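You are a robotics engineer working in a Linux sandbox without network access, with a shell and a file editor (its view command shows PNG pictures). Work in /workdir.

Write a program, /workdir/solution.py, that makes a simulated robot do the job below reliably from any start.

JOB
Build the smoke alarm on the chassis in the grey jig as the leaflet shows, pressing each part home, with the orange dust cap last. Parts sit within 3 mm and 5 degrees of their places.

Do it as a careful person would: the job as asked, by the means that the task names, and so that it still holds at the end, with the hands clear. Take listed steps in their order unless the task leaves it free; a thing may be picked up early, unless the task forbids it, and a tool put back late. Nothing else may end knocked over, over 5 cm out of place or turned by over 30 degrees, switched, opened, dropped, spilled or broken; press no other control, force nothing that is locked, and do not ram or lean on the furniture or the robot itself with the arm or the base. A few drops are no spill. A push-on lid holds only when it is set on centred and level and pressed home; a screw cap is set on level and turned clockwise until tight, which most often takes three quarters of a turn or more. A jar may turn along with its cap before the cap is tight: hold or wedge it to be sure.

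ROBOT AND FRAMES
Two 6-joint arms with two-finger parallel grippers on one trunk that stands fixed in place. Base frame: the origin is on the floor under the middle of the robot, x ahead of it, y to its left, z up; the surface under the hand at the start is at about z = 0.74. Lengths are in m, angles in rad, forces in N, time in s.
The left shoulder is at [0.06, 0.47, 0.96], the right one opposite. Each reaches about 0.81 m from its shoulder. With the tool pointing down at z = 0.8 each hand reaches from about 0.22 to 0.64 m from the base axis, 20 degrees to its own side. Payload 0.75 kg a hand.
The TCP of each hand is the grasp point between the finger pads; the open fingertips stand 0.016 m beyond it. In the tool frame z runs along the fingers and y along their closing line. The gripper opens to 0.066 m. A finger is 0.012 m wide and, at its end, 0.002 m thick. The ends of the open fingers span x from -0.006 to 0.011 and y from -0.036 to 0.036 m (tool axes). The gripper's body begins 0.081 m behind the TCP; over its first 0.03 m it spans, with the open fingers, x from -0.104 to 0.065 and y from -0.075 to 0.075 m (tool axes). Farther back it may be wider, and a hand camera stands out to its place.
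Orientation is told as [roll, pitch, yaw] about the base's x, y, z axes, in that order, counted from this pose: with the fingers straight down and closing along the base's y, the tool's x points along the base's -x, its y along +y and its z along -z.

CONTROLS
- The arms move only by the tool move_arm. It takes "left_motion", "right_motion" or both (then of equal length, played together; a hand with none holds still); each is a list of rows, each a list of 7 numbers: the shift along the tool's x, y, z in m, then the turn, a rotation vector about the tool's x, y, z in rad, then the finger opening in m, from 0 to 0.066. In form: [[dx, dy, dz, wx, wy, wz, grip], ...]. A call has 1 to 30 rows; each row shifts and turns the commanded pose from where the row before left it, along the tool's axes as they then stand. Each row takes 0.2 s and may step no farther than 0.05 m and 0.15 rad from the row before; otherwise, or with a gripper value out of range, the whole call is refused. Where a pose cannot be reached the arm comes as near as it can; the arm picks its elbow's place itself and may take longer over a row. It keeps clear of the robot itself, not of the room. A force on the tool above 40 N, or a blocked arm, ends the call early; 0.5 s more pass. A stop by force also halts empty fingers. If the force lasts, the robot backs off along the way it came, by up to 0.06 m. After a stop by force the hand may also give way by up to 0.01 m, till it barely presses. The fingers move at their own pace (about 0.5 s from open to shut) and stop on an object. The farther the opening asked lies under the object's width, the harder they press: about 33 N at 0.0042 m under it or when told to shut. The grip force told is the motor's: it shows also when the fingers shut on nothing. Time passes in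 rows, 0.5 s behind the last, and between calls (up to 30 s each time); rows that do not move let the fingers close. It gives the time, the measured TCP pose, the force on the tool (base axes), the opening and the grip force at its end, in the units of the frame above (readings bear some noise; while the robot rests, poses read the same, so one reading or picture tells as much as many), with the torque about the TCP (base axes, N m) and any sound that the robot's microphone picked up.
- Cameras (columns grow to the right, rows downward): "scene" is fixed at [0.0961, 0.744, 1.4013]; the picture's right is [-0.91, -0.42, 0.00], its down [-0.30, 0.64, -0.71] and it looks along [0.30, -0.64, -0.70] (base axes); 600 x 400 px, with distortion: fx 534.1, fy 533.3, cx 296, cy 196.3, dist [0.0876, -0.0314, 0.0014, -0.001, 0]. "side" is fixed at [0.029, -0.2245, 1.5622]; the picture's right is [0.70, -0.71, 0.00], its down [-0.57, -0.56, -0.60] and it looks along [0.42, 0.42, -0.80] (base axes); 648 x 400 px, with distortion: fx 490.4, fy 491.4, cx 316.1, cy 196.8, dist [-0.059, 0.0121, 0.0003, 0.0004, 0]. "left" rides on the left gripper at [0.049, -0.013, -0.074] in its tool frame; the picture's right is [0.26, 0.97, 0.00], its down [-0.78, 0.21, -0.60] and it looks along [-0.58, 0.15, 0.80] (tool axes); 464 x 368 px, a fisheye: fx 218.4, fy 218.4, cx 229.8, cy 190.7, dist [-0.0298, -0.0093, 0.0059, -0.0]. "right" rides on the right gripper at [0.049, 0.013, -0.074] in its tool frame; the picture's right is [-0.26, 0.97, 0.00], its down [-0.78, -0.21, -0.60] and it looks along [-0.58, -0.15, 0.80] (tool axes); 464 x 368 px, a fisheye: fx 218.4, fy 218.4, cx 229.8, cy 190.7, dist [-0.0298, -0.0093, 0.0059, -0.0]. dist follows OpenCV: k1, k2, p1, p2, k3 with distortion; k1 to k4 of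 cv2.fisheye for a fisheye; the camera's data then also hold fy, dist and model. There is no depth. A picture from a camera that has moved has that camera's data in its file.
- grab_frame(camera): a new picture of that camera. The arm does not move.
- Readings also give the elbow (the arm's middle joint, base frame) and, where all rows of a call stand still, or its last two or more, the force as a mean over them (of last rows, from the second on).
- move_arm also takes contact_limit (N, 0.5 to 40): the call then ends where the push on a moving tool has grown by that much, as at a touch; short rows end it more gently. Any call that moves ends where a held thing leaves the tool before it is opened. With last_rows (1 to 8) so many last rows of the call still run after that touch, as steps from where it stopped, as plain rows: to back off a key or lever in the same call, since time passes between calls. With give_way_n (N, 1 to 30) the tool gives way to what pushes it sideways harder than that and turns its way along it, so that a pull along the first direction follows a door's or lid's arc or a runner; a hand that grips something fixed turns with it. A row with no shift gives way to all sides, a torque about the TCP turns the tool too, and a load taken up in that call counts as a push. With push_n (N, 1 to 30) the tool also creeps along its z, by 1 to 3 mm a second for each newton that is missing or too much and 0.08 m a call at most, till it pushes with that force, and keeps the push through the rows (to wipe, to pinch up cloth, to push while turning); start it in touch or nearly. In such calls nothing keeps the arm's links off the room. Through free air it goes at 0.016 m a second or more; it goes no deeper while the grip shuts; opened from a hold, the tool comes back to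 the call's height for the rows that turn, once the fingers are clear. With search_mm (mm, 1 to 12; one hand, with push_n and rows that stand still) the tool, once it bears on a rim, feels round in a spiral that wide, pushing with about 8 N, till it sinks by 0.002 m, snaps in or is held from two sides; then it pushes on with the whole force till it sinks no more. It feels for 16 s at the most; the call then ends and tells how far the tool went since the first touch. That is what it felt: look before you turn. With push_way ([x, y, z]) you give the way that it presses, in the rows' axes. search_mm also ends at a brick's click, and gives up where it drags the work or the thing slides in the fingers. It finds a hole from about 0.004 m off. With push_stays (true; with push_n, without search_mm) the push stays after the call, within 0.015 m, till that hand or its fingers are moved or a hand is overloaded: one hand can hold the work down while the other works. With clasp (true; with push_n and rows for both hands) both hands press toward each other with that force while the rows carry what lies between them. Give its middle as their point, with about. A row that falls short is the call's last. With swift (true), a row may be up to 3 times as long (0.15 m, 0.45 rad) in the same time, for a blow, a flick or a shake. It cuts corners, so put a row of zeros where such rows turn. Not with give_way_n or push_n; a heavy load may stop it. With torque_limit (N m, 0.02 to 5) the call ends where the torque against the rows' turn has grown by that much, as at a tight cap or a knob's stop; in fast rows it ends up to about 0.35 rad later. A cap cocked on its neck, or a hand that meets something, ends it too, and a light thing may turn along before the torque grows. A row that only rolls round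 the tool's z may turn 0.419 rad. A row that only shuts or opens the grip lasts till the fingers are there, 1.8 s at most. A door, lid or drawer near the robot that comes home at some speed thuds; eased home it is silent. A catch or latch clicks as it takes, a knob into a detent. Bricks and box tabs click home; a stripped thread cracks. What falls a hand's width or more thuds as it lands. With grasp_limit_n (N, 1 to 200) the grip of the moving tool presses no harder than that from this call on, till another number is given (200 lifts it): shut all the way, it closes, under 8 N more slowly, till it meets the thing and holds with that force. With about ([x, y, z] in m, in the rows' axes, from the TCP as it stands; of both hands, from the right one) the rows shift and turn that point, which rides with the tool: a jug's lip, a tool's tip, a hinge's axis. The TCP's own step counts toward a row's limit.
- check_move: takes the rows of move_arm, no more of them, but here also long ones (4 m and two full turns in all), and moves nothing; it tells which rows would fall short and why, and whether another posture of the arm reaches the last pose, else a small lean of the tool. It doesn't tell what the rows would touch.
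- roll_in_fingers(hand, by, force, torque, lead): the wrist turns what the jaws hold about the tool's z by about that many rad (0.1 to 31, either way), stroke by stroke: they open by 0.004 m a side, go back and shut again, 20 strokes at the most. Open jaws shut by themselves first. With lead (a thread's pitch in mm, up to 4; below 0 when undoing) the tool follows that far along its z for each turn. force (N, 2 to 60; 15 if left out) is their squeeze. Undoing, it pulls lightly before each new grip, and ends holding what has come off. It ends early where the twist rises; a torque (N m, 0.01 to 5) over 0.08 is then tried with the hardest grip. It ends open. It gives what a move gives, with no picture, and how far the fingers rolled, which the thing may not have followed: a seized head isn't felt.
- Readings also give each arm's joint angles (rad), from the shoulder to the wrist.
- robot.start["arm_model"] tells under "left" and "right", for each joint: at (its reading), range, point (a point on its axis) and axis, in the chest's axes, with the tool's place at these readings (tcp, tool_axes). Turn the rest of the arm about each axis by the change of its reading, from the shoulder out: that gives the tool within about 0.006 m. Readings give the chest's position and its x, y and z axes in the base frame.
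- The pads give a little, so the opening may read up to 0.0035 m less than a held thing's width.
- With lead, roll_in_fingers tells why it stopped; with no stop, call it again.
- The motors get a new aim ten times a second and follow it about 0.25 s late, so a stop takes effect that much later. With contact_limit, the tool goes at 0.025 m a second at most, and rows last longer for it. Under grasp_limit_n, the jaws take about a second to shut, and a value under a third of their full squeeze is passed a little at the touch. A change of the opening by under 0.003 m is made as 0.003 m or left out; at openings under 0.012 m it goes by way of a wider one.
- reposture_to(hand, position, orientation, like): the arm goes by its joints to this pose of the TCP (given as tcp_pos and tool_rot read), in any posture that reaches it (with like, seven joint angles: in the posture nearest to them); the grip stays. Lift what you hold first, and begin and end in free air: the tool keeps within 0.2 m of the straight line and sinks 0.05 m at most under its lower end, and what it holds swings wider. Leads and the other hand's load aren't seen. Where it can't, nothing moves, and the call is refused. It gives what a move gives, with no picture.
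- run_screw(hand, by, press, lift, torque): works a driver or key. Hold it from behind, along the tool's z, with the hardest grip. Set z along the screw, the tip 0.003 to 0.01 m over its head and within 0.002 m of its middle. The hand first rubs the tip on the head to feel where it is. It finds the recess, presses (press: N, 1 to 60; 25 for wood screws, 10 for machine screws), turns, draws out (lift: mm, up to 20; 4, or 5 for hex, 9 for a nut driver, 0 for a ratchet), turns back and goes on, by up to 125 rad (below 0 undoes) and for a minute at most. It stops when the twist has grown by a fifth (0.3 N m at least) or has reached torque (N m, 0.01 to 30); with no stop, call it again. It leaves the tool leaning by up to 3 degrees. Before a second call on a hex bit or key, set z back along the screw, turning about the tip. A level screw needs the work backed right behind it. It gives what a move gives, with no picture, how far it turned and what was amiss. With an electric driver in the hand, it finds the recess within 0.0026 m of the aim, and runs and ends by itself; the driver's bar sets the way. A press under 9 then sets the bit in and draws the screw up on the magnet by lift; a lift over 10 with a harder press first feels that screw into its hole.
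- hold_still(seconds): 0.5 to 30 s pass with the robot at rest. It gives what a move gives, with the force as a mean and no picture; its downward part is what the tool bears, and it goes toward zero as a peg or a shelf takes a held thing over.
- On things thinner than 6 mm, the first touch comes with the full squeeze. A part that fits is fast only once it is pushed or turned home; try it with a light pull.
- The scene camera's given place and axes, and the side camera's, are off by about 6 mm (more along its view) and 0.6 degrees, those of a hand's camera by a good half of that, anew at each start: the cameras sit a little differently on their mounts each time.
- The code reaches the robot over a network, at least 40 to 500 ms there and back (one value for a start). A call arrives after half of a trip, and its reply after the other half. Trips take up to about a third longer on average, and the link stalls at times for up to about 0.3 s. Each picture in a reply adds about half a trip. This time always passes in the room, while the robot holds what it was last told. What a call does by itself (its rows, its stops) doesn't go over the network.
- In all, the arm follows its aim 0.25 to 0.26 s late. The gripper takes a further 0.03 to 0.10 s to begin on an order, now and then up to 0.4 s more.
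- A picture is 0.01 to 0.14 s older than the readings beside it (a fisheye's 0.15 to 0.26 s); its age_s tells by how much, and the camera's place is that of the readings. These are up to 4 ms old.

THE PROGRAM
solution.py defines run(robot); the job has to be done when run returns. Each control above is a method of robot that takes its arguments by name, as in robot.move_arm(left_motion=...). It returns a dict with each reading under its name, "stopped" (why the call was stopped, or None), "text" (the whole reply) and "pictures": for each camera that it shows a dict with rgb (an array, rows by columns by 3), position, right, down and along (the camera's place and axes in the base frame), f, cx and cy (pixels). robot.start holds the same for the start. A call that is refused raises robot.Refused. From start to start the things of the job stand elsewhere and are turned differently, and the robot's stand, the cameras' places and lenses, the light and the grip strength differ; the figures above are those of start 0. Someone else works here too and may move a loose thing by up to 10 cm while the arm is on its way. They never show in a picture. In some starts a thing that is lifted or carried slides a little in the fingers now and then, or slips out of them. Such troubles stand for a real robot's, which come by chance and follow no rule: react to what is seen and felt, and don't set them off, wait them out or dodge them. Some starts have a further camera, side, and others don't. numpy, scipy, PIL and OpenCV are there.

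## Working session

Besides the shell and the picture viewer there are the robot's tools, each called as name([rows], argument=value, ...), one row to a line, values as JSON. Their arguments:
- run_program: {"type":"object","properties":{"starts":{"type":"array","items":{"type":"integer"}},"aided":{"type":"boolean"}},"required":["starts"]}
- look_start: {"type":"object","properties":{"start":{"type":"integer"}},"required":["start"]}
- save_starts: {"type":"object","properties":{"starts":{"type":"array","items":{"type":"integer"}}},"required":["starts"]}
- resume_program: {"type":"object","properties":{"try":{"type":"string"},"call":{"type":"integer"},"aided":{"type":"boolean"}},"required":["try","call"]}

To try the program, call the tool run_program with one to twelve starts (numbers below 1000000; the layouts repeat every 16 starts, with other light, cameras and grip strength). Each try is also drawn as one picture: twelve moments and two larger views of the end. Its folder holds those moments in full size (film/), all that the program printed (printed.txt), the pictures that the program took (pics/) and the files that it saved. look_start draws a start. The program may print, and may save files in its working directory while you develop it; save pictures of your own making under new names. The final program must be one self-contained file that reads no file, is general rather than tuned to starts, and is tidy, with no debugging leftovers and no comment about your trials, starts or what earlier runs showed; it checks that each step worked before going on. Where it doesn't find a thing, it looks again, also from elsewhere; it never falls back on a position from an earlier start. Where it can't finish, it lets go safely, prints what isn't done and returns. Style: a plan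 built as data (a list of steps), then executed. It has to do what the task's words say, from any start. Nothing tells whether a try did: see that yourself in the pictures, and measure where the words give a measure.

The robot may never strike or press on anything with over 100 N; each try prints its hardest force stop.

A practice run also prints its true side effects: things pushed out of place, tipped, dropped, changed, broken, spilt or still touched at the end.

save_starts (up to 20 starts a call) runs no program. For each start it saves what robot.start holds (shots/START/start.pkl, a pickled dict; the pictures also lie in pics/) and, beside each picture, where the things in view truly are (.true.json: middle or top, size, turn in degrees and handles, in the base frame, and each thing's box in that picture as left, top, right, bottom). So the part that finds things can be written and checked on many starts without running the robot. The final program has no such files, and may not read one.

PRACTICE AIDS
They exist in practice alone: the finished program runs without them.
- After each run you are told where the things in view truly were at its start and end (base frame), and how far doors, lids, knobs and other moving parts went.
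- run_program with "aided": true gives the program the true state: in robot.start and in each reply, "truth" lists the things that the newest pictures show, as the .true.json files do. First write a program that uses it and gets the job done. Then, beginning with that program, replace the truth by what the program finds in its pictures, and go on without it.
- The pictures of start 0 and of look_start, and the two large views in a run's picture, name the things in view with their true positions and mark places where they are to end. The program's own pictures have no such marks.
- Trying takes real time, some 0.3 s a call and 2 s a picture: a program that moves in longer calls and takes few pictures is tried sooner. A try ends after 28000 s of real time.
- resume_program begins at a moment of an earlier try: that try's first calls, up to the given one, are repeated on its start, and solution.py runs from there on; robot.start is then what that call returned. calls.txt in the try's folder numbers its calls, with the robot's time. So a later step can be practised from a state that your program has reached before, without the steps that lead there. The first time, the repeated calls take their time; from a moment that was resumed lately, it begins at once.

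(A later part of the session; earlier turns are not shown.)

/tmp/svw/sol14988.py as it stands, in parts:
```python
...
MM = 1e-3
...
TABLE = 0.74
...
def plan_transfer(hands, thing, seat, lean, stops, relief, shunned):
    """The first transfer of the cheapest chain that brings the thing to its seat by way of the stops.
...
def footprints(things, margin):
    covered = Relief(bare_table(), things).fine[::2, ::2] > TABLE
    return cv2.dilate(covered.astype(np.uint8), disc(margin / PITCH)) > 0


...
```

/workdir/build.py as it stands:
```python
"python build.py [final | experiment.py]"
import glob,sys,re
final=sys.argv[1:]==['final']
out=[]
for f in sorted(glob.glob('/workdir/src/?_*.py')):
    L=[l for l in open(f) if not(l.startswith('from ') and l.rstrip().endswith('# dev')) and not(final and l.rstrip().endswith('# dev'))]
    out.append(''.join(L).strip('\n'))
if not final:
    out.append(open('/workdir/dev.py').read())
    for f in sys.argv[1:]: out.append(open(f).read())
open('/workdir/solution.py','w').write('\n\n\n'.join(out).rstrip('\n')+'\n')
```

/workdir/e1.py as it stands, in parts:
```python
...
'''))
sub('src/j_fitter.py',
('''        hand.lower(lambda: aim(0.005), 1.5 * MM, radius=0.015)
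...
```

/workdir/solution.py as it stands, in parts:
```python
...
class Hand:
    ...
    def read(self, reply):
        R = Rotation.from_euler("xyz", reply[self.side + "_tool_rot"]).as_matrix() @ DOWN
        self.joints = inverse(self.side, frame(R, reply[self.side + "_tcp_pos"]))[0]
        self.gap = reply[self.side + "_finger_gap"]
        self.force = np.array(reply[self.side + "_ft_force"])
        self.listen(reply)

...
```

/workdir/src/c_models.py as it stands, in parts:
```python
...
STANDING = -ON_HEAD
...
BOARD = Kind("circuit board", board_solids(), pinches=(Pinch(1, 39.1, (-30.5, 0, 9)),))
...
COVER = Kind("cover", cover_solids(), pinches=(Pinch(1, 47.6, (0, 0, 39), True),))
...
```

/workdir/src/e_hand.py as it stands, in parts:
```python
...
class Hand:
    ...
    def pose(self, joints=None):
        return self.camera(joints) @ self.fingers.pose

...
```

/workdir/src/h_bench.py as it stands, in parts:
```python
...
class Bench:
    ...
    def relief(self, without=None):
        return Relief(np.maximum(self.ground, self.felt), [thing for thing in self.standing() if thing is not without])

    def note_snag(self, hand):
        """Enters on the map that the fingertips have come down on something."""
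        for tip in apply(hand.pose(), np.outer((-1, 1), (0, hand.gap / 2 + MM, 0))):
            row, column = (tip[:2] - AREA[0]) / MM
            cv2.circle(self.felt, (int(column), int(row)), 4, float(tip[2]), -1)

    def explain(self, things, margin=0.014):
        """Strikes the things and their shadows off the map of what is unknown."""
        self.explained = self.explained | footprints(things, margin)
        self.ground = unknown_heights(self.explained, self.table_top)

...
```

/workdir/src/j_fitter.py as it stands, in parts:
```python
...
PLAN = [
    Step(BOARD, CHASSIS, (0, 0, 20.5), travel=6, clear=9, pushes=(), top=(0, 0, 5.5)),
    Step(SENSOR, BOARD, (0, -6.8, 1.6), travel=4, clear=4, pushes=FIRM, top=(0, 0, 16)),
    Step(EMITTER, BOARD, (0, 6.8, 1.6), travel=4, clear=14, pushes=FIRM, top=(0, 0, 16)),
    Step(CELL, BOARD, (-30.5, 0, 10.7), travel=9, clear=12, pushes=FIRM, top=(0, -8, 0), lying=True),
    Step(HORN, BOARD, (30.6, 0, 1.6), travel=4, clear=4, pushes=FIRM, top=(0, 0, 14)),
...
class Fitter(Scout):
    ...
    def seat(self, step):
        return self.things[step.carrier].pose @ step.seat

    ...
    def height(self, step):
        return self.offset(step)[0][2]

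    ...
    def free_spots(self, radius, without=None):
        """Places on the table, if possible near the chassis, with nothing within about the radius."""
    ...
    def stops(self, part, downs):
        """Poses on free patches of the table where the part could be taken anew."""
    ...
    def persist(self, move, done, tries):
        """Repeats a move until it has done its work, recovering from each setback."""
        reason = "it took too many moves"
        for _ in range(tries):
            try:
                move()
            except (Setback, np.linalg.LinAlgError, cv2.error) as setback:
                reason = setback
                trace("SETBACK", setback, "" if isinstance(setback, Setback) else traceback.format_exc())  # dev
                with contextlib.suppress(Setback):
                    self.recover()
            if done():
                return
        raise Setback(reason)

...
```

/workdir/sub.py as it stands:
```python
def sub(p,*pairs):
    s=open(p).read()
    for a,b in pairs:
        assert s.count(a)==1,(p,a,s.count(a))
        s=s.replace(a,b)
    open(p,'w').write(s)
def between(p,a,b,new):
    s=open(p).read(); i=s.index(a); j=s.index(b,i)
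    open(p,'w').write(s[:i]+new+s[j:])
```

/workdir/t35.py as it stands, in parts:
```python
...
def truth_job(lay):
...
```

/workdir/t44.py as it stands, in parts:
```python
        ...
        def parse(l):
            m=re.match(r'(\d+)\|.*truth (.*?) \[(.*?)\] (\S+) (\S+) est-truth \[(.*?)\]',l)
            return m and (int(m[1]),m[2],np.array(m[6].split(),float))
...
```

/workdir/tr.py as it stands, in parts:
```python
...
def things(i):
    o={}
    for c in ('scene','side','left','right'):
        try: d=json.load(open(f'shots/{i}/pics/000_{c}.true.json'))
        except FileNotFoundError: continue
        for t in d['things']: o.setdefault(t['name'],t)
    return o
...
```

```bash
cd /workdir && python - <<'E'
from sub import *
sub('src/j_fitter.py',('except (Setback, np.linalg.LinAlgError, cv2.error) as setback:','except (Setback, ValueError, cv2.error) as setback:'))
E
python build.py final && sed -n 1,625p solution.py
```

```text
"""Builds the smoke alarm on the chassis in the grey jig.

The hands' cameras are matched against models of the parts, and one Kalman filter keeps the parts' poses together
with the errors of the arms. PLAN lists the parts in the leaflet's order, each with its seat and its forces.
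"""
import contextlib
import functools
import itertools
from dataclasses import dataclass, field

import cv2
import numpy as np
from scipy.spatial import ConvexHull
from scipy.spatial.transform import Rotation

cv2.setNumThreads(1)

# ---------------------------------------------------------------- geometry

MM = 1e-3
DEG = np.pi / 180
UP = np.array([0.0, 0.0, 1.0])
DOWN = np.diag([-1.0, 1.0, -1.0])
TABLE = 0.74
OPEN = 0.066


def turn(axis, angle):
    """Rotation about one coordinate axis; takes arrays of angles too."""
    angle = np.asarray(angle, float)
    i, j = (axis + 1) % 3, (axis + 2) % 3
    R = np.zeros(angle.shape + (3, 3))
    R[..., axis, axis] = 1
    R[..., i, i] = R[..., j, j] = np.cos(angle)
    R[..., j, i] = np.sin(angle)
    R[..., i, j] = -np.sin(angle)
    return R


def rx(angle):
    return turn(0, angle)


def ry(angle):
    return turn(1, angle)


def rz(angle):
    return turn(2, angle)


def expm(vector):
    return cv2.Rodrigues(np.asarray(vector, float))[0]


def logm(R):
    return Rotation.from_matrix(R).as_rotvec()


def norm(vector):
    return np.linalg.norm(vector, axis=-1)


def angle_between(a, b):
    return np.arctan2(norm(np.cross(a, b)), np.dot(a, b))


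def swing(a, b):
    """The smallest rotation that takes direction a to direction b."""
    axis = np.cross(a, b)
    if norm(axis) < 1e-9:
        axis = np.cross(a, [0.6, 0.48, 0.64])
    return expm(axis / norm(axis) * angle_between(a, b))


def frame(R=np.eye(3), p=(0, 0, 0)):
    R, p = np.asarray(R), np.asarray(p)
    T = np.zeros(np.broadcast_shapes(R.shape[:-2], p.shape[:-1]) + (4, 4))
    T[..., :3, :3], T[..., :3, 3], T[..., 3, 3] = R, p, 1
    return T


def inv(T):
    return frame(T[:3, :3].T, -T[:3, :3].T @ T[:3, 3])


def apply(T, points):
    return np.asarray(points) @ T[:3, :3].T + T[:3, 3]


def shifted(T, by):
    return frame(p=by) @ T


def raised(T, by):
    return shifted(T, by * UP)


def moved(T, step, pivot):
    """T after a step of three shifts and three turns about the pivot."""
    R = expm(step[3:])
    return frame(R, pivot + step[:3] - R @ pivot) @ T


def step_to(T, origin, pivot):
    """The step about the pivot that takes origin to T."""
    D = T @ inv(origin)
    return np.r_[apply(D, pivot) - pivot, logm(D[:3, :3])]


def spread(metres, degrees):
    """Covariance of a pose from one or three deviations of place and of turn."""
    return np.diag(np.r_[np.ones(3) * metres, np.ones(3) * degrees * DEG] ** 2)


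# ---------------------------------------------------------------- kinematics

SIDE = {"left": -1, "right": 1}
UPPER_ARM = np.array([0.05955, 0.0, 0.3])
FOREARM = 0.3
WRIST_TO_TCP = 0.1997
WRIST_AXES = np.array([[0.0, 0, 1], [0, 1, 0], [-1, 0, 0]])


def shoulder(side):
    return np.array([0.06, -SIDE[side] * 0.47, 0.96])


def forward(side, q):
    """The TCP for joint angles: waist, shoulder, elbow, forearm, wrist, roll."""
    upper = rz(q[0]) @ ry(q[1])
    fore = upper @ ry(q[2] - np.pi / 2)
    R = fore @ rx(q[3]) @ ry(q[4]) @ rx(q[5]) @ WRIST_AXES
    return frame(R, shoulder(side) + upper @ UPPER_ARM + FOREARM * fore[:, 0] + WRIST_TO_TCP * R[:, 2])


def inverse(side, T, longest=1.0):
    """Joint angles for one or many TCP poses, and the wrist's distance from the shoulder."""
    wrist = T[..., :3, 3] - WRIST_TO_TCP * T[..., :3, 2] - shoulder(side)
    reach, upper, crook = np.minimum(norm(wrist), longest), norm(UPPER_ARM), np.arctan2(UPPER_ARM[0], UPPER_ARM[2])
    lift = np.arccos(np.clip((upper ** 2 + reach ** 2 - FOREARM ** 2) / (2 * upper * reach), -1, 1))
    bend = np.arccos(np.clip((upper ** 2 + FOREARM ** 2 - reach ** 2) / (2 * upper * FOREARM), -1, 1))
    waist = np.arctan2(wrist[..., 1], wrist[..., 0])
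    pitch = np.arccos(wrist[..., 2] / norm(wrist)) - lift - crook
    elbow = np.pi - bend + crook
    M = np.swapaxes(rz(waist) @ ry(pitch + elbow - np.pi / 2), -1, -2) @ T[..., :3, :3] @ WRIST_AXES.T
    return np.stack([waist, pitch, elbow, np.arctan2(M[..., 1, 0], -M[..., 2, 0]),
                     np.arccos(np.clip(M[..., 0, 0], -1, 1)), np.arctan2(M[..., 0, 1], M[..., 0, 2])], -1), reach


def jacobian(pose_at, at, pivot):
    """Steps about the pivot for a unit change of each argument of pose_at."""
    base, columns = inv(pose_at(at)), []
    for nudge in np.eye(len(at)) * 1e-6:
        D = pose_at(at + nudge) @ base
        columns.append(np.r_[apply(D, pivot) - pivot, D[2, 1], D[0, 2], D[1, 0]] / 1e-6)
    return np.array(columns).T


# ---------------------------------------------------------------- cameras and drawing


class Lens:
    """Projection of one camera."""

    def __init__(self, picture):
        self.fisheye = picture.get("model") == "fisheye"
        self.focal = np.array([picture["f"], picture.get("fy", picture["f"])])
        self.centre = np.array([picture["cx"], picture["cy"]])
        self.k = np.r_[picture.get("dist", []), np.zeros(5)]
        self.size = picture["rgb"].shape[1::-1]
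        self.grids = {}
        self.clear = self.rays(1)[2] > (np.cos(1.07) if self.fisheye else 0)

    def distort(self, xy):
        k, x, y = self.k, xy[..., 0], xy[..., 1]
        r2 = np.minimum(x * x + y * y, 3 if self.fisheye else 1)
        if self.fisheye:
            return xy * (1 + r2 * (k[0] + r2 * (k[1] + r2 * (k[2] + r2 * k[3]))))[..., None]
        scale = 1 + r2 * (k[0] + r2 * (k[1] + r2 * k[4]))
        return np.stack([x * scale + 2 * k[2] * x * y + k[3] * (r2 + 2 * x * x),
                         y * scale + 2 * k[3] * x * y + k[2] * (r2 + 2 * y * y)], -1)

    def project(self, X):
        r = norm(X[..., :2]) + 1e-12
        scale = np.arctan2(r, X[..., 2]) / r if self.fisheye else 1 / np.maximum(X[..., 2], 1e-3)
        return self.centre + self.focal * self.distort(X[..., :2] * scale[..., None])

    def unproject(self, pixels):
        xy = seen = (pixels - self.centre) / self.focal
        for _ in range(6):
            xy = xy + seen - self.distort(xy)
        r = norm(xy)[..., None] + 1e-12
        angle = r if self.fisheye else np.arctan(r)
        return np.concatenate([xy / r * np.sin(angle), np.cos(angle)], -1)

    def rays(self, fine):
        """Ray directions, fine by fine to a pixel."""
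        if fine not in self.grids:
            grid = np.meshgrid(*[(np.arange(n * fine) + 0.5) / fine - 0.5 for n in self.size])
            self.grids[fine] = np.ascontiguousarray(self.unproject(np.stack(grid, -1)).transpose(2, 0, 1), np.float32)
        return self.grids[fine]

    def window(self, X, margin, within=None):
        """Pixel box round the points, or None if they are out of view."""
        x0, y0, x1, y1 = within or (0, 0, *self.size)
        pixels = self.project(X)
        low = np.floor(pixels.min(0) - margin).astype(int)
        high = np.ceil(pixels.max(0) + margin + 1).astype(int)
        box = max(low[0], x0), max(low[1], y0), min(high[0], x1), min(high[1], y1)
        return box if box[2] > box[0] and box[3] > box[1] else None

    def flow(self, X, pivot):
        """Pixel motion of points for each part of a step about the pivot."""
        pixels = self.project(X)
        shift = np.stack([(self.project(X + 1e-5 * axis) - pixels) / 1e-5 for axis in np.eye(3)], -1)
        return np.concatenate([shift, np.cross((X - pivot)[:, None], shift)], -1)


class Convex:
    """A convex solid from its corners in mm."""
    polished = False

    def __init__(self, corners, colour):
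        corners = np.array(corners, float) * MM
        planes = ConvexHull(corners).equations
        planes = planes[np.unique(planes.round(4) + 0.0, axis=0, return_index=True)[1]]
        self.normals, self.offsets = planes[:, :3].astype(np.float32), -planes[:, 3]
        self.colours = [colour] * len(planes)
        self.points = np.unique(((corners[:, None] + corners) / 2).reshape(-1, 3), axis=0)

    def hits(self, eye, rays):
        gap = (self.offsets - self.normals @ eye).astype(np.float32)
        front = np.flatnonzero(gap < 0)
        if len(front):
            nearness = self.normals @ rays / gap[:, None]
            entry = nearness[front].min(0)
            hit = np.flatnonzero(entry > np.maximum(nearness[gap >= 0].max(0), 0))
            face = front[nearness[:, hit][front].argmin(0)]
            yield hit, 1 / entry[hit], face, self.normals[face].T


class Lathe:
    """A profile of (r, z) in mm turned about z, solid on its left, with one colour a segment."""

    def __init__(self, profile, colours, at=(0, 0, 0), R=np.eye(3), holes=(), arc=None, polished=False):
        self.polished = polished
        self.profile = np.array(profile, np.float32) * MM
        self.colours = colours if isinstance(colours, list) else [colours] * (len(profile) - 1)
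        self.at, self.R, self.holes, self.arc = np.array(at) * MM, R, np.array(holes) * MM, arc
        angles = np.arange(16) * np.pi / 8 if arc is None else np.linspace(-arc, arc, 5)
        ring = [(r * np.cos(a), r * np.sin(a), z) for a in angles for r, z in self.profile]
        self.points = np.unique(np.array(ring) @ R.T + self.at, axis=0)

    def hits(self, eye, rays):
        ex, ey, ez = (self.R.T @ (eye - self.at)).astype(np.float32)
        dx, dy, dz = self.R.T.astype(np.float32) @ rays
        aa, bb, cc = dx * dx + dy * dy, ex * dx + ey * dy, ex * ex + ey * ey
        for face, ((r0, z0), (r1, z1)) in enumerate(zip(self.profile, self.profile[1:])):
            if z0 == z1:
                if (ez - z0) * (r0 - r1) <= 0:
                    continue
                t = (z0 - ez) / dz
                level, low, high = cc + t * (2 * bb + t * aa), min(r0, r1) ** 2, max(r0, r1) ** 2
            else:
                slope = (r1 - r0) / (z1 - z0)
                e = r0 + slope * (ez - z0)
                a, b = aa - slope * slope * dz * dz, bb - slope * e * dz
                t = (-b - np.sign(z1 - z0) * np.sqrt(b * b - a * (cc - e * e))) / a
                level, low, high = ez + t * dz, min(z0, z1), max(z0, z1)
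            hit = np.flatnonzero((t > 0) & (level >= low) & (level <= high))
            t = t[hit]
            x, y = ex + t * dx[hit], ey + t * dy[hit]
            keep = np.abs(np.arctan2(y, x)) < self.arc if self.arc else np.ones(len(hit), bool)
            for hx, hy, radius in self.holes:
                keep &= np.hypot(x - hx, y - hy) > radius
            hit, t, x, y = hit[keep], t[keep], x[keep], y[keep]
            length = np.hypot(r1 - r0, z1 - z0)
            out = (z1 - z0) / length / (np.hypot(x, y) + 1e-9)
            normals = np.stack([x * out, y * out, np.full(len(hit), (r0 - r1) / length)])
            yield hit, t, np.full(len(hit), face), self.R @ normals


class Squeezed:
    """A solid that is narrower by a share along a level direction, and wider by as much across it."""

    def __init__(self, solid, direction, share):
        across = np.cross(UP, direction)
        stretch = np.eye(3) + share * (np.outer(across, across) - np.outer(direction, direction))
        self.solid, self.back = solid, np.linalg.inv(stretch).astype(np.float32)
        self.colours, self.polished, self.points = solid.colours, solid.polished, solid.points @ stretch

    def hits(self, eye, rays):
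        return self.solid.hits(self.back @ eye, self.back @ rays)


class Canvas:
    """Depth, face and shade of solids drawn into a window of a picture."""

    def __init__(self, view, window, fine, under=None):
        self.view, self.window, self.fine = view, window, fine
        shape = (window[3] - window[1]) * fine, (window[2] - window[0]) * fine
        self.depth = under.depth.copy() if under else np.full(shape, 9, np.float32)
        self.face = under.face.copy() if under else np.zeros(shape, np.int32)
        self.shade = under.shade.copy() if under else np.ones(shape, np.float32)
        self.colours = list(under.colours) if under else [(0, 0, 0)]

    def draw(self, bodies):
        """Bodies are pairs of solids and their pose in the camera's frame."""
        lens, fine, (x0, y0) = self.view.lens, self.fine, self.window[:2]
        index = np.arange(self.depth.size).reshape(self.depth.shape)
        depth, face, shade = self.depth.ravel(), self.face.ravel(), self.shade.ravel()
        for solids, T in bodies:
            back = inv(T)
            light = back[:3, :3] @ self.view.up
            for solid in solids:
                first = len(self.colours)
                self.colours += solid.colours
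                box = lens.window(apply(T, solid.points), 2, self.window)
                if box is None:
                    continue
                a, b, c, d = np.array(box) * fine
                rays = back[:3, :3].astype(np.float32) @ lens.rays(fine)[:, b:d, a:c].reshape(3, -1)
                cells = index[b - y0 * fine:d - y0 * fine, a - x0 * fine:c - x0 * fine].ravel()
                with np.errstate(divide="ignore", invalid="ignore"):
                    for hit, t, faces, normals in solid.hits(back[:3, 3], rays):
                        nearer = t < depth[cells[hit]]
                        at = cells[hit][nearer]
                        depth[at], face[at], normals = t[nearer], first + faces[nearer], normals[:, nearer]
                        shade[at] = np.maximum(0.62 + 0.38 * light @ normals, 0.4)
                        if solid.polished and abs(light[2]) < 0.8:
                            sight = rays[:, hit[nearer]]
                            mirrored = light @ (sight - 2 * normals * (sight * normals).sum(0))
                            shade[at] = np.interp(mirrored, *POLISH)
        return self

    def crop(self, image):
        x0, y0, x1, y1 = self.window
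        return image[y0:y1, x0:x1]

    def sample(self, layer):
        return layer[self.fine // 2::self.fine, self.fine // 2::self.fine]

    def soften(self, layer):
        """A finely drawn layer as the lens would show it."""
        if self.fine > 1:
            layer = cv2.resize(layer, None, fx=1 / self.fine, fy=1 / self.fine, interpolation=cv2.INTER_AREA)
        return blur(layer, SHARPNESS)

    def dyed(self, ground):
        """The faces' colours. A plain number stands for metal that mirrors that share of its surroundings."""
        return np.array([np.multiply(c, ground) if np.isscalar(c) else c for c in self.colours], np.float32)

    def image(self, colours):
        return self.soften(np.take(colours, self.face, axis=0) * self.shade[..., None])

    def light(self, colours):
        return self.soften(np.take(linear(colours), self.face, axis=0) * self.shade[..., None] ** GAMMA)

    def cover(self, first=1):
        return self.soften((self.face >= first).astype(np.float32))


SHARPNESS = 0.7
GAMMA = 2.2
POLISH = (0.65, 0.85), (0.58, 1.07)


def blur(image, sigma):
    return cv2.GaussianBlur(image, (0, 0), sigma)


def band(image, sigma):
    return blur(image, sigma) - blur(image, 2.5 * sigma + 2.5)


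def linear(image):
    return (image / 100) ** GAMMA


def contrast(light, sigma):
    """Band-passed light, scaled like grey levels. Edges stay in place however soft the lens is."""
    level = blur(light, 2.5 * sigma + 2.5)
    return (blur(light, sigma) - level) * (100 / GAMMA) * (level + 0.02) ** (1 / GAMMA - 1)


def slopes(image):
    gx, gy = cv2.Scharr(image, -1, 1, 0, scale=1 / 32), cv2.Scharr(image, -1, 0, 1, scale=1 / 32)
    return gx, gy, (gx * gx + gy * gy).sum(-1)


def disc(radius):
    return cv2.getStructuringElement(cv2.MORPH_ELLIPSE, (2 * int(radius) + 1,) * 2)


def points_of(solids):
    return np.vstack([solid.points for solid in solids])


# ---------------------------------------------------------------- matching models to pictures

COARSE = (2.5, 5, 0.002)
MEDIUM = (1.2, 3, 0.02)
FINE = (0.5, 2, 0.2)


@dataclass
class Fit:
    """A model's pose in a camera's frame, what the picture tells of it, and how well it matches."""
    pose: np.ndarray
    information: np.ndarray = field(default_factory=lambda: np.zeros((6, 6)))
    edges: float = 0.0
    colour: float = 0.0
    outline: float = 0.0
    hue: float = 0.0
    spill: float = 0.0
    pull: np.ndarray = None

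    @property
    def score(self):
        return max(self.edges, 0) * max(self.colour, 0)

    @property
    def proof(self):
        """A stricter score, for telling what a thing is."""
        return self.score * self.outline * self.hue * max(np.exp(-(self.spill / 0.06) ** 2), 0.3)


class Matcher:
    """Fits one model to a picture, with other models in front of it and behind it."""

    def __init__(self, view, solids, middle, pose, others, margin, axis):
        self.view, self.solids, self.middle, self.axis = view, solids, middle, axis
        self.points = points_of(solids)
        window = view.lens.window(apply(pose, self.points), margin)
        self.visible = (window is not None and min(window[2] - window[0], window[3] - window[1]) > 12
                        and view.lens.clear[window[1]:window[3], window[0]:window[2]].any())
        if self.visible:
            fine = 1 if (window[2] - window[0]) * (window[3] - window[1]) > 22000 else 2
            self.behind = Canvas(view, window, fine).draw(others)
            self.first = len(self.behind.colours)
            self.real = self.behind.crop(view.rgb).astype(np.float32)
            self.light = linear(self.real)
            self.valid = self.behind.crop(view.lens.clear)
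            self.inside = cv2.erode(self.valid.astype(np.uint8), np.ones((7, 7)), borderValue=0) > 0

    def drawn(self, pose):
        return Canvas(self.view, self.behind.window, self.behind.fine, self.behind).draw([(self.solids, pose)])

    def backdrop(self, cover, reach):
        """The picture with everything that is modelled painted over from its surroundings."""
        free = (cv2.dilate(cover, disc(reach - 1)) < 0.03) & self.valid
        weight = free.astype(np.float32)
        kept = self.real * weight[..., None]
        mean = kept.sum((0, 1)) / weight.sum() if free.any() else self.real.mean((0, 1))
        sigma = 1 + 0.6 * reach
        filled = (blur(kept, sigma) + 1e-4 * mean) / (blur(weight, sigma) + 1e-4)[..., None]
        return np.where(free[..., None], self.real, filled)

    def paint(self, canvas, reach, freedom):
        """The light that the picture should show, with each face's colour adapted to it."""
        cover = canvas.cover()
        self.ground = self.backdrop(cover, reach)
        ground = self.ground * (1 - cover)[..., None]
        rest = (self.real - ground) * self.valid[..., None]
        colours = canvas.dyed(np.median(self.ground[self.valid], 0))
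        image = canvas.image(colours) * self.valid[..., None]
        gain = (rest * image).sum((0, 1)) / ((image * image).sum((0, 1)) + 1e-3)
        gain = np.clip(np.clip(gain, 0.85 * gain.mean(), 1.15 * gain.mean()), 0.5, 1.7)
        self.nominal = colours = colours * gain
        image *= gain
        faces, shade = canvas.sample(canvas.face).ravel(), (canvas.sample(canvas.shade) * self.valid).ravel()
        area = np.bincount(faces, shade * shade, len(colours))[:, None]
        for again in (True, False):
            missing = blur(rest - image, SHARPNESS).reshape(-1, 3)
            pull = np.stack([np.bincount(faces, channel * shade, len(colours)) for channel in missing.T], 1)
            change = (pull + (self.nominal - colours) / freedom) / (area + 1 / freedom)
            colours = np.clip(colours + change, 0, 400).astype(np.float32)
            colours[0] = 0
            if again:
                image = canvas.image(colours) * self.valid[..., None]
        self.adapted = colours
        return self.lit(canvas)

    def lit(self, canvas):
        light = linear(self.ground) * (1 - canvas.cover())[..., None] + canvas.light(self.adapted)
        return np.where(self.valid[..., None], np.maximum(light, 0), self.light)

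    def slide(self, pose, reach):
        """Shifts the model across the picture to where it matches best."""
        lens = self.view.lens
        window = lens.window(apply(pose, self.points), 6)
        if window is None:
            return pose, 0.0
        canvas = Canvas(self.view, window, 1).draw([(self.solids, pose)])
        shown = (canvas.face > 0) & canvas.crop(lens.clear)
        if shown.sum() < 10:
            return pose, 0.0
        x0, y0, x1, y1 = self.behind.window
        hidden = self.behind.sample(self.behind.depth) < np.median(canvas.depth[shown]) - 0.01
        usable = cv2.erode((self.valid & ~hidden).astype(np.uint8), np.ones((5, 5)))
        if not usable.any():
            return pose, 0.0
        ground = np.median(self.real[usable > 0], 0)
        picture = np.zeros((lens.size[1] + 2 * reach, lens.size[0] + 2 * reach, 3), np.float32)
        picture[y0 + reach:y1 + reach, x0 + reach:x1 + reach] = (
            band(np.where(usable[..., None] > 0, self.real, ground), 1.0) * usable[..., None])
        picture = picture[window[1]:window[3] + 2 * reach, window[0]:window[2] + 2 * reach]
        near = cv2.dilate(shown.astype(np.float32), np.ones((7, 7)))
        model = canvas.image(canvas.dyed(ground)) + ground * (1 - canvas.cover())[..., None]
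        model = band(model, 1.0) * near[..., None]
        power = (model * model).sum() + 1e-3
        energy = np.maximum(cv2.matchTemplate((picture * picture).sum(-1), near, cv2.TM_CCORR), 0)
        match = cv2.matchTemplate(picture, model, cv2.TM_CCORR) / np.sqrt(power * (energy + 0.1 * power))
        best = np.array(np.unravel_index(match.argmax(), match.shape)[::-1]) - reach
        pixel = np.argwhere(shown).mean(0)[::-1] + window[:2]
        before, after = lens.unproject(np.array([pixel, pixel + best]))
        return shifted(pose, (after - before) * np.median(canvas.depth[shown])), float(match.max())

    def in_front(self, canvas, reach):
        """The pixels that have the model as the nearest thing within reach, and the model's depth there."""
        depth, mine = canvas.sample(canvas.depth), canvas.sample(canvas.face) >= self.first
        own, other = (cv2.erode(np.where(mask, depth, 9).astype(np.float32), disc(reach)) for mask in (mine, ~mine))
        return own < other, np.where(mine & (depth < own + 0.004), depth, own)

    def align(self, pose, expected, covariance, levels):
        """Moves the model until its edges lie on those of the picture."""
        lens, fit = self.view.lens, Fit(pose)
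        corner, prior, pivot = self.behind.window[:2], np.linalg.inv(covariance), apply(expected, self.middle)
        levels, repeats = list(levels), 6
        while levels:
            sigma, reach, freedom = levels[0]
            start = pose
            canvas = self.drawn(start)
            model, real = contrast(self.paint(canvas, reach, freedom), sigma), contrast(self.light, sigma)
            gx, gy, strength = slopes(model)
            foreign = slopes(contrast(self.lit(self.behind), sigma))[2] * (1 - canvas.cover(self.first)) ** 2
            front, depth = self.in_front(canvas, 2 + 1.3 * sigma)
            v, u = np.nonzero(front & self.inside & (strength > (1 + sigma) ** -2 + 4 * foreign))
            if len(u) < 12:
                return Fit(pose)
            stride = max(1, len(u) // 3000)
            v, u = v[::stride], u[::stride]
            X = (lens.rays(1)[:, v + corner[1], u + corner[0]] * depth[v, u]).T.astype(float)
            flow = lens.flow(X, pivot)
            if self.axis is not None:
                axis = start[:3, :3] @ self.axis
                flow[..., 3:] -= (flow[..., 3:] @ axis)[..., None] * axis
            J = gx[v, u][:, :, None] * flow[:, None, 0] + gy[v, u][:, :, None] * flow[:, None, 1]
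            wanted = model[v, u]
            for _ in range(6):
                pixels = (lens.project(apply(pose @ inv(start), X)) - corner).astype(np.float32)
                seen = cv2.remap(real, pixels[:, :1], pixels[:, 1:], cv2.INTER_LINEAR, None, cv2.BORDER_REPLICATE)[:, 0]
                error = ((seen - wanted) ** 2).sum(1)
                noise = np.median(error) + 1
                weight = stride / (1 + error / (4 * noise + 0.5 * strength[v, u])) / (13 * noise * (1 + sigma) ** 2)
                weighted = (J * weight[:, None, None]).reshape(-1, 6).T
                information = weighted @ J.reshape(-1, 6)
                pull = weighted @ (wanted - seen).ravel() - prior @ step_to(pose, expected, pivot)
                step = np.linalg.solve(information + prior, pull)
                pose = moved(pose, step, pivot)
                if np.abs(flow[::10] @ step).max() < 0.03:
                    break
            fit = Fit(pose, information, likeness(seen, wanted))
            if repeats and np.percentile(norm(pixels - np.c_[u, v]), 90) > 0.2 + 0.6 * sigma:
                repeats -= 1
            else:
                levels.pop(0)
        fit.outline, (fit.colour, fit.hue) = self.outline_match(canvas), self.colour_match(canvas)
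        return fit

    def compare(self, pose, rival):
        """How strongly the picture speaks for the pose against its rival, and how strongly it could at best."""
        canvases = self.drawn(pose), self.drawn(rival)
        self.paint(canvases[0], 2, 0.002)
        a, b, seen = (band(tone(image), 0.8) - band(tone(image), 3) for image in [
            *(c.image(self.adapted) + self.ground * (1 - c.cover())[..., None] for c in canvases), self.real])
        return np.array([2 * ((seen - (a + b) / 2) * (a - b)).sum(), ((a - b) ** 2).sum()])

    def spill(self, pose):
        """The share of a ring round the model into which its colour runs on, as that of a line or of a larger thing."""
        canvas, tones = self.drawn(pose), tone(self.real)
        cover = canvas.cover(self.first)
        mine = (cover > 0.5) & self.valid
        size = np.sqrt(mine.sum())
        ring = ((cv2.dilate(cover, disc(5 + 0.17 * size)) > 0.5) & self.valid
                & (cv2.dilate(canvas.cover(), disc(2 + 0.05 * size)) < 0.03))
        if not (mine.any() and ring.any()):
            return 0.0
        own, ground = np.median(tones[mine], 0), np.median(tones[ring], 0)
        return (norm(tones[ring] - own) < 0.3 * norm(own - ground)).mean()

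    def outline_match(self, canvas):
        """The share of the model's free outline along which the picture has an edge."""
        nx, ny, steep = slopes(np.dstack([canvas.cover(self.first)] * 3))
        gx, gy, strength = slopes(tone(blur(self.real, 0.7)))
        along = 3 * ((gx * nx + gy * ny) ** 2).sum(-1) / (steep + 1e-6) / (strength + 0.025 ** 2)
        weight = steep * self.inside * self.in_front(canvas, 2)[0]
        return float((along * weight).sum() / (weight.sum() + 1e-6))

    def colour_match(self, canvas):
        """How well the model's own colours explain what differs from a picture without it, and how well its hues do."""
        mine = (canvas.cover(self.first) > 0.5) & self.valid
        if not mine.any():
            return 0.0, 0.0
        without = self.behind.image(self.adapted) + self.ground * (1 - self.behind.cover())[..., None]
        model = canvas.image(self.nominal) + self.ground * (1 - canvas.cover())[..., None]
        seen, wanted = (self.real - without)[mine], (model - without)[mine]
        strength = min(1.0, 1.5 * np.linalg.norm(seen) / (np.linalg.norm(wanted) + 1e-6))
        a, b = (np.maximum(blur(image, 1.0)[mine], 0) + 10 for image in (self.real, model))
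        off_hue = norm(a / norm(a)[:, None] - b / norm(b)[:, None]).mean()
        return likeness(seen, wanted) * strength, float(np.exp(-(off_hue / 0.3) ** 2))


def tone(image):
    return np.log(image.astype(np.float32) + 25)


def likeness(a, b):
    return float((a * b).sum() / np.sqrt((a * a).sum() * (b * b).sum() + 1e-6))


# ---------------------------------------------------------------- the things of the job, in mm

WHITE, GREY, DARK, BLACK = (175, 172, 182), (66, 68, 72), (48, 50, 54), (30, 31, 35)
```

```bash
cd /workdir && python build.py x0.py && cat > t71.py <<'E'
from t35 import *
for lay in range(16):
    job=truth_job(lay)
    part=job.things[BOARD]; job.open_table=job.open_table|footprints([part],.014); job.explain([part],.024)
    n=len(job.stops(part,[STANDING])); n2=len(job.free_spots(COVER.radius+.018)); n3=len(job.free_spots(0.03))
    T=plan_transfer(job.hands,part,job.seat(PLAN[0]),PLAN[0].lean,job.stops(part,[STANDING]),job.relief(part),[])
    print(lay,n,n2,n3,T.hand.side,(T.grasp[:3,3]/MM).round(1),T.stop is not None,flush=True)
h=job.hands[0]; h.gap=0.03; job.note_snag(h); print(np.argwhere(job.felt>TABLE).mean(0),h.pose()[:3,3],(job.felt>TABLE).sum(), job.relief().height(h.pose()[:3,3]+h.pose()[:3,1]*.016,0))
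E
python t71.py 2>&1 | tail -20
```

```text
0 144 54 78 left [-30.5  -0.    9. ] False
1 144 2 142 left [-30.8   0.    6.5] False
2 144 54 116 right [-30.5  -0.    9. ] False
3 144 39 115 left [-30.5   0.    9. ] False
4 16 47 71 right [-30.5  -0.    9. ] False
5 144 73 129 left [-30.5   0.    9. ] False
6 144 16 142 left [-30.5  -0.    9. ] False
7 144 8 181 left [-30.5   0.    9. ] False
8 64 30 84 right [-30.5   0.    9. ] False
9 144 23 70 right [-30.5   0.    9. ] False
10 144 264 116 left [-30.5  -0.    9. ] False
11 144 65 87 left [-30.5  -0.    9. ] False
12 144 145 135 left [-30.5   0.    9. ] False
13 144 35 45 left [-30.5  -0.    9. ] False
14 144 214 160 left [-30.5   0.    9. ] False
15 96 50 75 left [-30.5   0.    9. ] False
[210. 873.] [0.31051449 0.17368775 1.06598349] 98 1.0662585
```

```bash
cd /workdir && for f in runs/03[0-5]_*/trace.txt; do awk '/plan circuit/{p=1} p&&/gripped/{print FILENAME, $0; p=0; q=1} q&&/in hand/{print "    ", $0; q=0}' $f; done | sed 's/runs.//; s/.trace.txt//; s/[0-9]*|[0-9]*|[0-9]* //' | paste - - | cut -c1-170
```

```text
031_start58 gripped 38.1 hand in part [-29.88 0.01 7.64] [-0.49 -0.21 0.48] lean 7.89	031_start58 gripped 38.1 hand in part [-30.97 0.81 8.26] [-0.81 -0.46 -0.26] lean 15
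     in hand [0.48 -0.01 0.64] [0.26 -0 -0.96] 38.1	031_start60 gripped 38.2 hand in part [-31.47 -0.19 4.63] [0.36 -0.93 0.87] lean 0.99
     in hand [-0.39 -0.15 -2.74] [0.02 0.01 -1] 38.2	031_start61 gripped 38.2 hand in part [-31.41 -0 6.59] [-0.91 0.11 1.41] lean 14.8
     in hand [2.32 -0.03 -1] [0.26 0.01 -0.96] 38.2	031_start62 gripped 38.4 hand in part [-29.95 -0.11 7.2] [-0.03 -0.29 0.93] lean 4.92
     in hand [0.47 0.12 -0.45] [0.25 -0.01 -0.97] 38.4	031_start66 gripped 38.4 hand in part [-30.27 0.3 7.38] [0.32 0.21 0.62] lean 22.95
     in hand [0.16 -0.32 -0.8] [0.39 -0 -0.92] 38.4	031_start67 gripped 38.2 hand in part [-30.92 -0.07 7.99] [0.42 -0.08 0.01] lean 15.1
     in hand [-0.99 -0.05 -0.04] [-0.26 0 -0.97] 38.2	031_start68 gripped 38.1 hand in part [-30.15 0.09 8.15] [-0.17 0.35 -0.08] lean 32.47
     in hand [0.82 -0.04 0.75] [0.37 -0.01 -0.93] 38.1	031_start69 gripped 38.2 hand in part [-31.24 -0.96 5.67] [0.67 -1.01 -0.18] lean 0.94
     in hand [-0.78 -0.02 -1.98] [0.01 0 -1] 38.2	031_start70 gripped 38.3 hand in part [-29.09 0.14 7.62] [-1.41 0.19 0.36] lean 17.27
     in hand [0.44 -0.2 -0.8] [-0.26 0 -0.97] 38.3	031_start71 gripped 38.2 hand in part [-31.79 -0.14 5.73] [-0.87 -0.06 2.47] lean 28.15
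     in hand [2.24 -0.02 -1.61] [0.25 0.01 -0.97] 38.2	031_start71 gripped 38.2 hand in part [-30.23 0.24 7.87] [0.36 -0.02 0.13] lean 14.56
     in hand [0.25 0.04 -0.68] [0.27 0 -0.96] 38.2	031_start72 gripped 38.2 hand in part [-29.98 0.04 8.24] [0.02 0.52 -0.24] lean 21.94
     in hand [0.36 -0.23 0.08] [0.37 -0 -0.93] 38.2	031_start73 gripped 38.2 hand in part [-31.05 -0.54 7.34] [-0.7 -0.32 0.66] lean 23.08
     in hand [0.59 -0.18 -1.23] [0.38 0.01 -0.92] 38.2	035_start80 gripped 38.2 hand in part [-30.51 0.05 7.66] [0.07 0.01 0.34] lean 30.44
     in hand [-0.33 -0.25 -0.26] [-0.26 -0 -0.97] 38.2	035_start81 gripped 38.3 hand in part [-29.58 -2.09 2.37] [1.47 -1.43 3.29] lean 4.39
     in hand [0.42 -0.07 -5.58] [0 0.02 -1] 38.3	035_start81 gripped 38.2 hand in part [-30.31 0.23 5.34] [-0.24 0.18 0.16] lean 0.67
     in hand [-0.43 -0.44 -2.57] [0 0 -1] 38.2	035_start83 gripped 38.5 hand in part [-32.57 -0.04 1.98] [1.35 -0.5 3.59] lean 15.11
     in hand [-0.76 -0.17 -6.35] [0.26 0 -0.97] 38.5	035_start84 gripped 38.3 hand in part [-30.25 0.12 6.35] [-0.16 -0.1 1.66] lean 32.3
     in hand [0.52 -0.2 -1.58] [0.37 -0 -0.93] 38.3	035_start86 gripped 38.3 hand in part [-30.49 -0.11 8.26] [0.01 0.08 -0.27] lean 16.51
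     in hand [-0.45 -0.13 0.65] [-0.24 0.01 -0.97] 38.3	035_start87 gripped 38.4 hand in part [-29.08 -0.56 7.47] [1.13 -1.15 0.14] lean 28.72
     in hand [0.7 0.06 -0.28] [0.25 0.02 -0.97] 38.4	035_start88 gripped 38.4 hand in part [-30.81 0.17 7.83] [-0.21 -0.28 0.17] lean 22.01
     in hand [0.74 -0.18 0.18] [0.38 0 -0.93] 38.4	035_start90 gripped 38.4 hand in part [-29.95 -0.23 8] [-0.58 0.06 0.15] lean 12.05
     in hand [0.35 -0.02 -0.08] [-0.38 0.01 -0.93] 38.4	035_start91 gripped 38.4 hand in part [-30.61 -0.49 7.5] [-0.49 0.06 0.5] lean 14.4
     in hand [1.18 0.04 -0.46] [0.26 -0.01 -0.97] 38.4	035_start92 gripped 38.2 hand in part [-30.19 -0.29 4.89] [0.23 0.35 0.61] lean 1.03
     in hand [-0.08 -0.17 -2.95] [0 0.01 -1] 38.2	035_start94 gripped 38.3 hand in part [-29.93 0.01 8.34] [0.04 -0.64 -0.16] lean 4.64
     in hand [-0.05 0.02 0.69] [0.25 -0.01 -0.97] 38.3	035_start95 gripped 38.2 hand in part [-30.67 0.87 5.88] [0.88 0.13 -0.39] lean 0.16
     in hand [-0.22 -0.05 -2.08] [0.01 -0.01 -1] 38.2	
```

```bash
cd /workdir && python build.py final && awk 'length>120' solution.py; grep -nE "trace|# dev|truth|open\(" solution.py; python -c "import ast;ast.parse(open('solution.py').read())"; python -m pyflakes solution.py 2>&1 | head; cp solution.py final_A.py; wc -l solution.py
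```

```text
982:            np.trace(doubt[:3, :3]) / 2 + np.trace(doubt[3:, 3:]) * thing.kind.radius ** 2 / 4)
python3.13: No module named pyflakes
2399 solution.py
```

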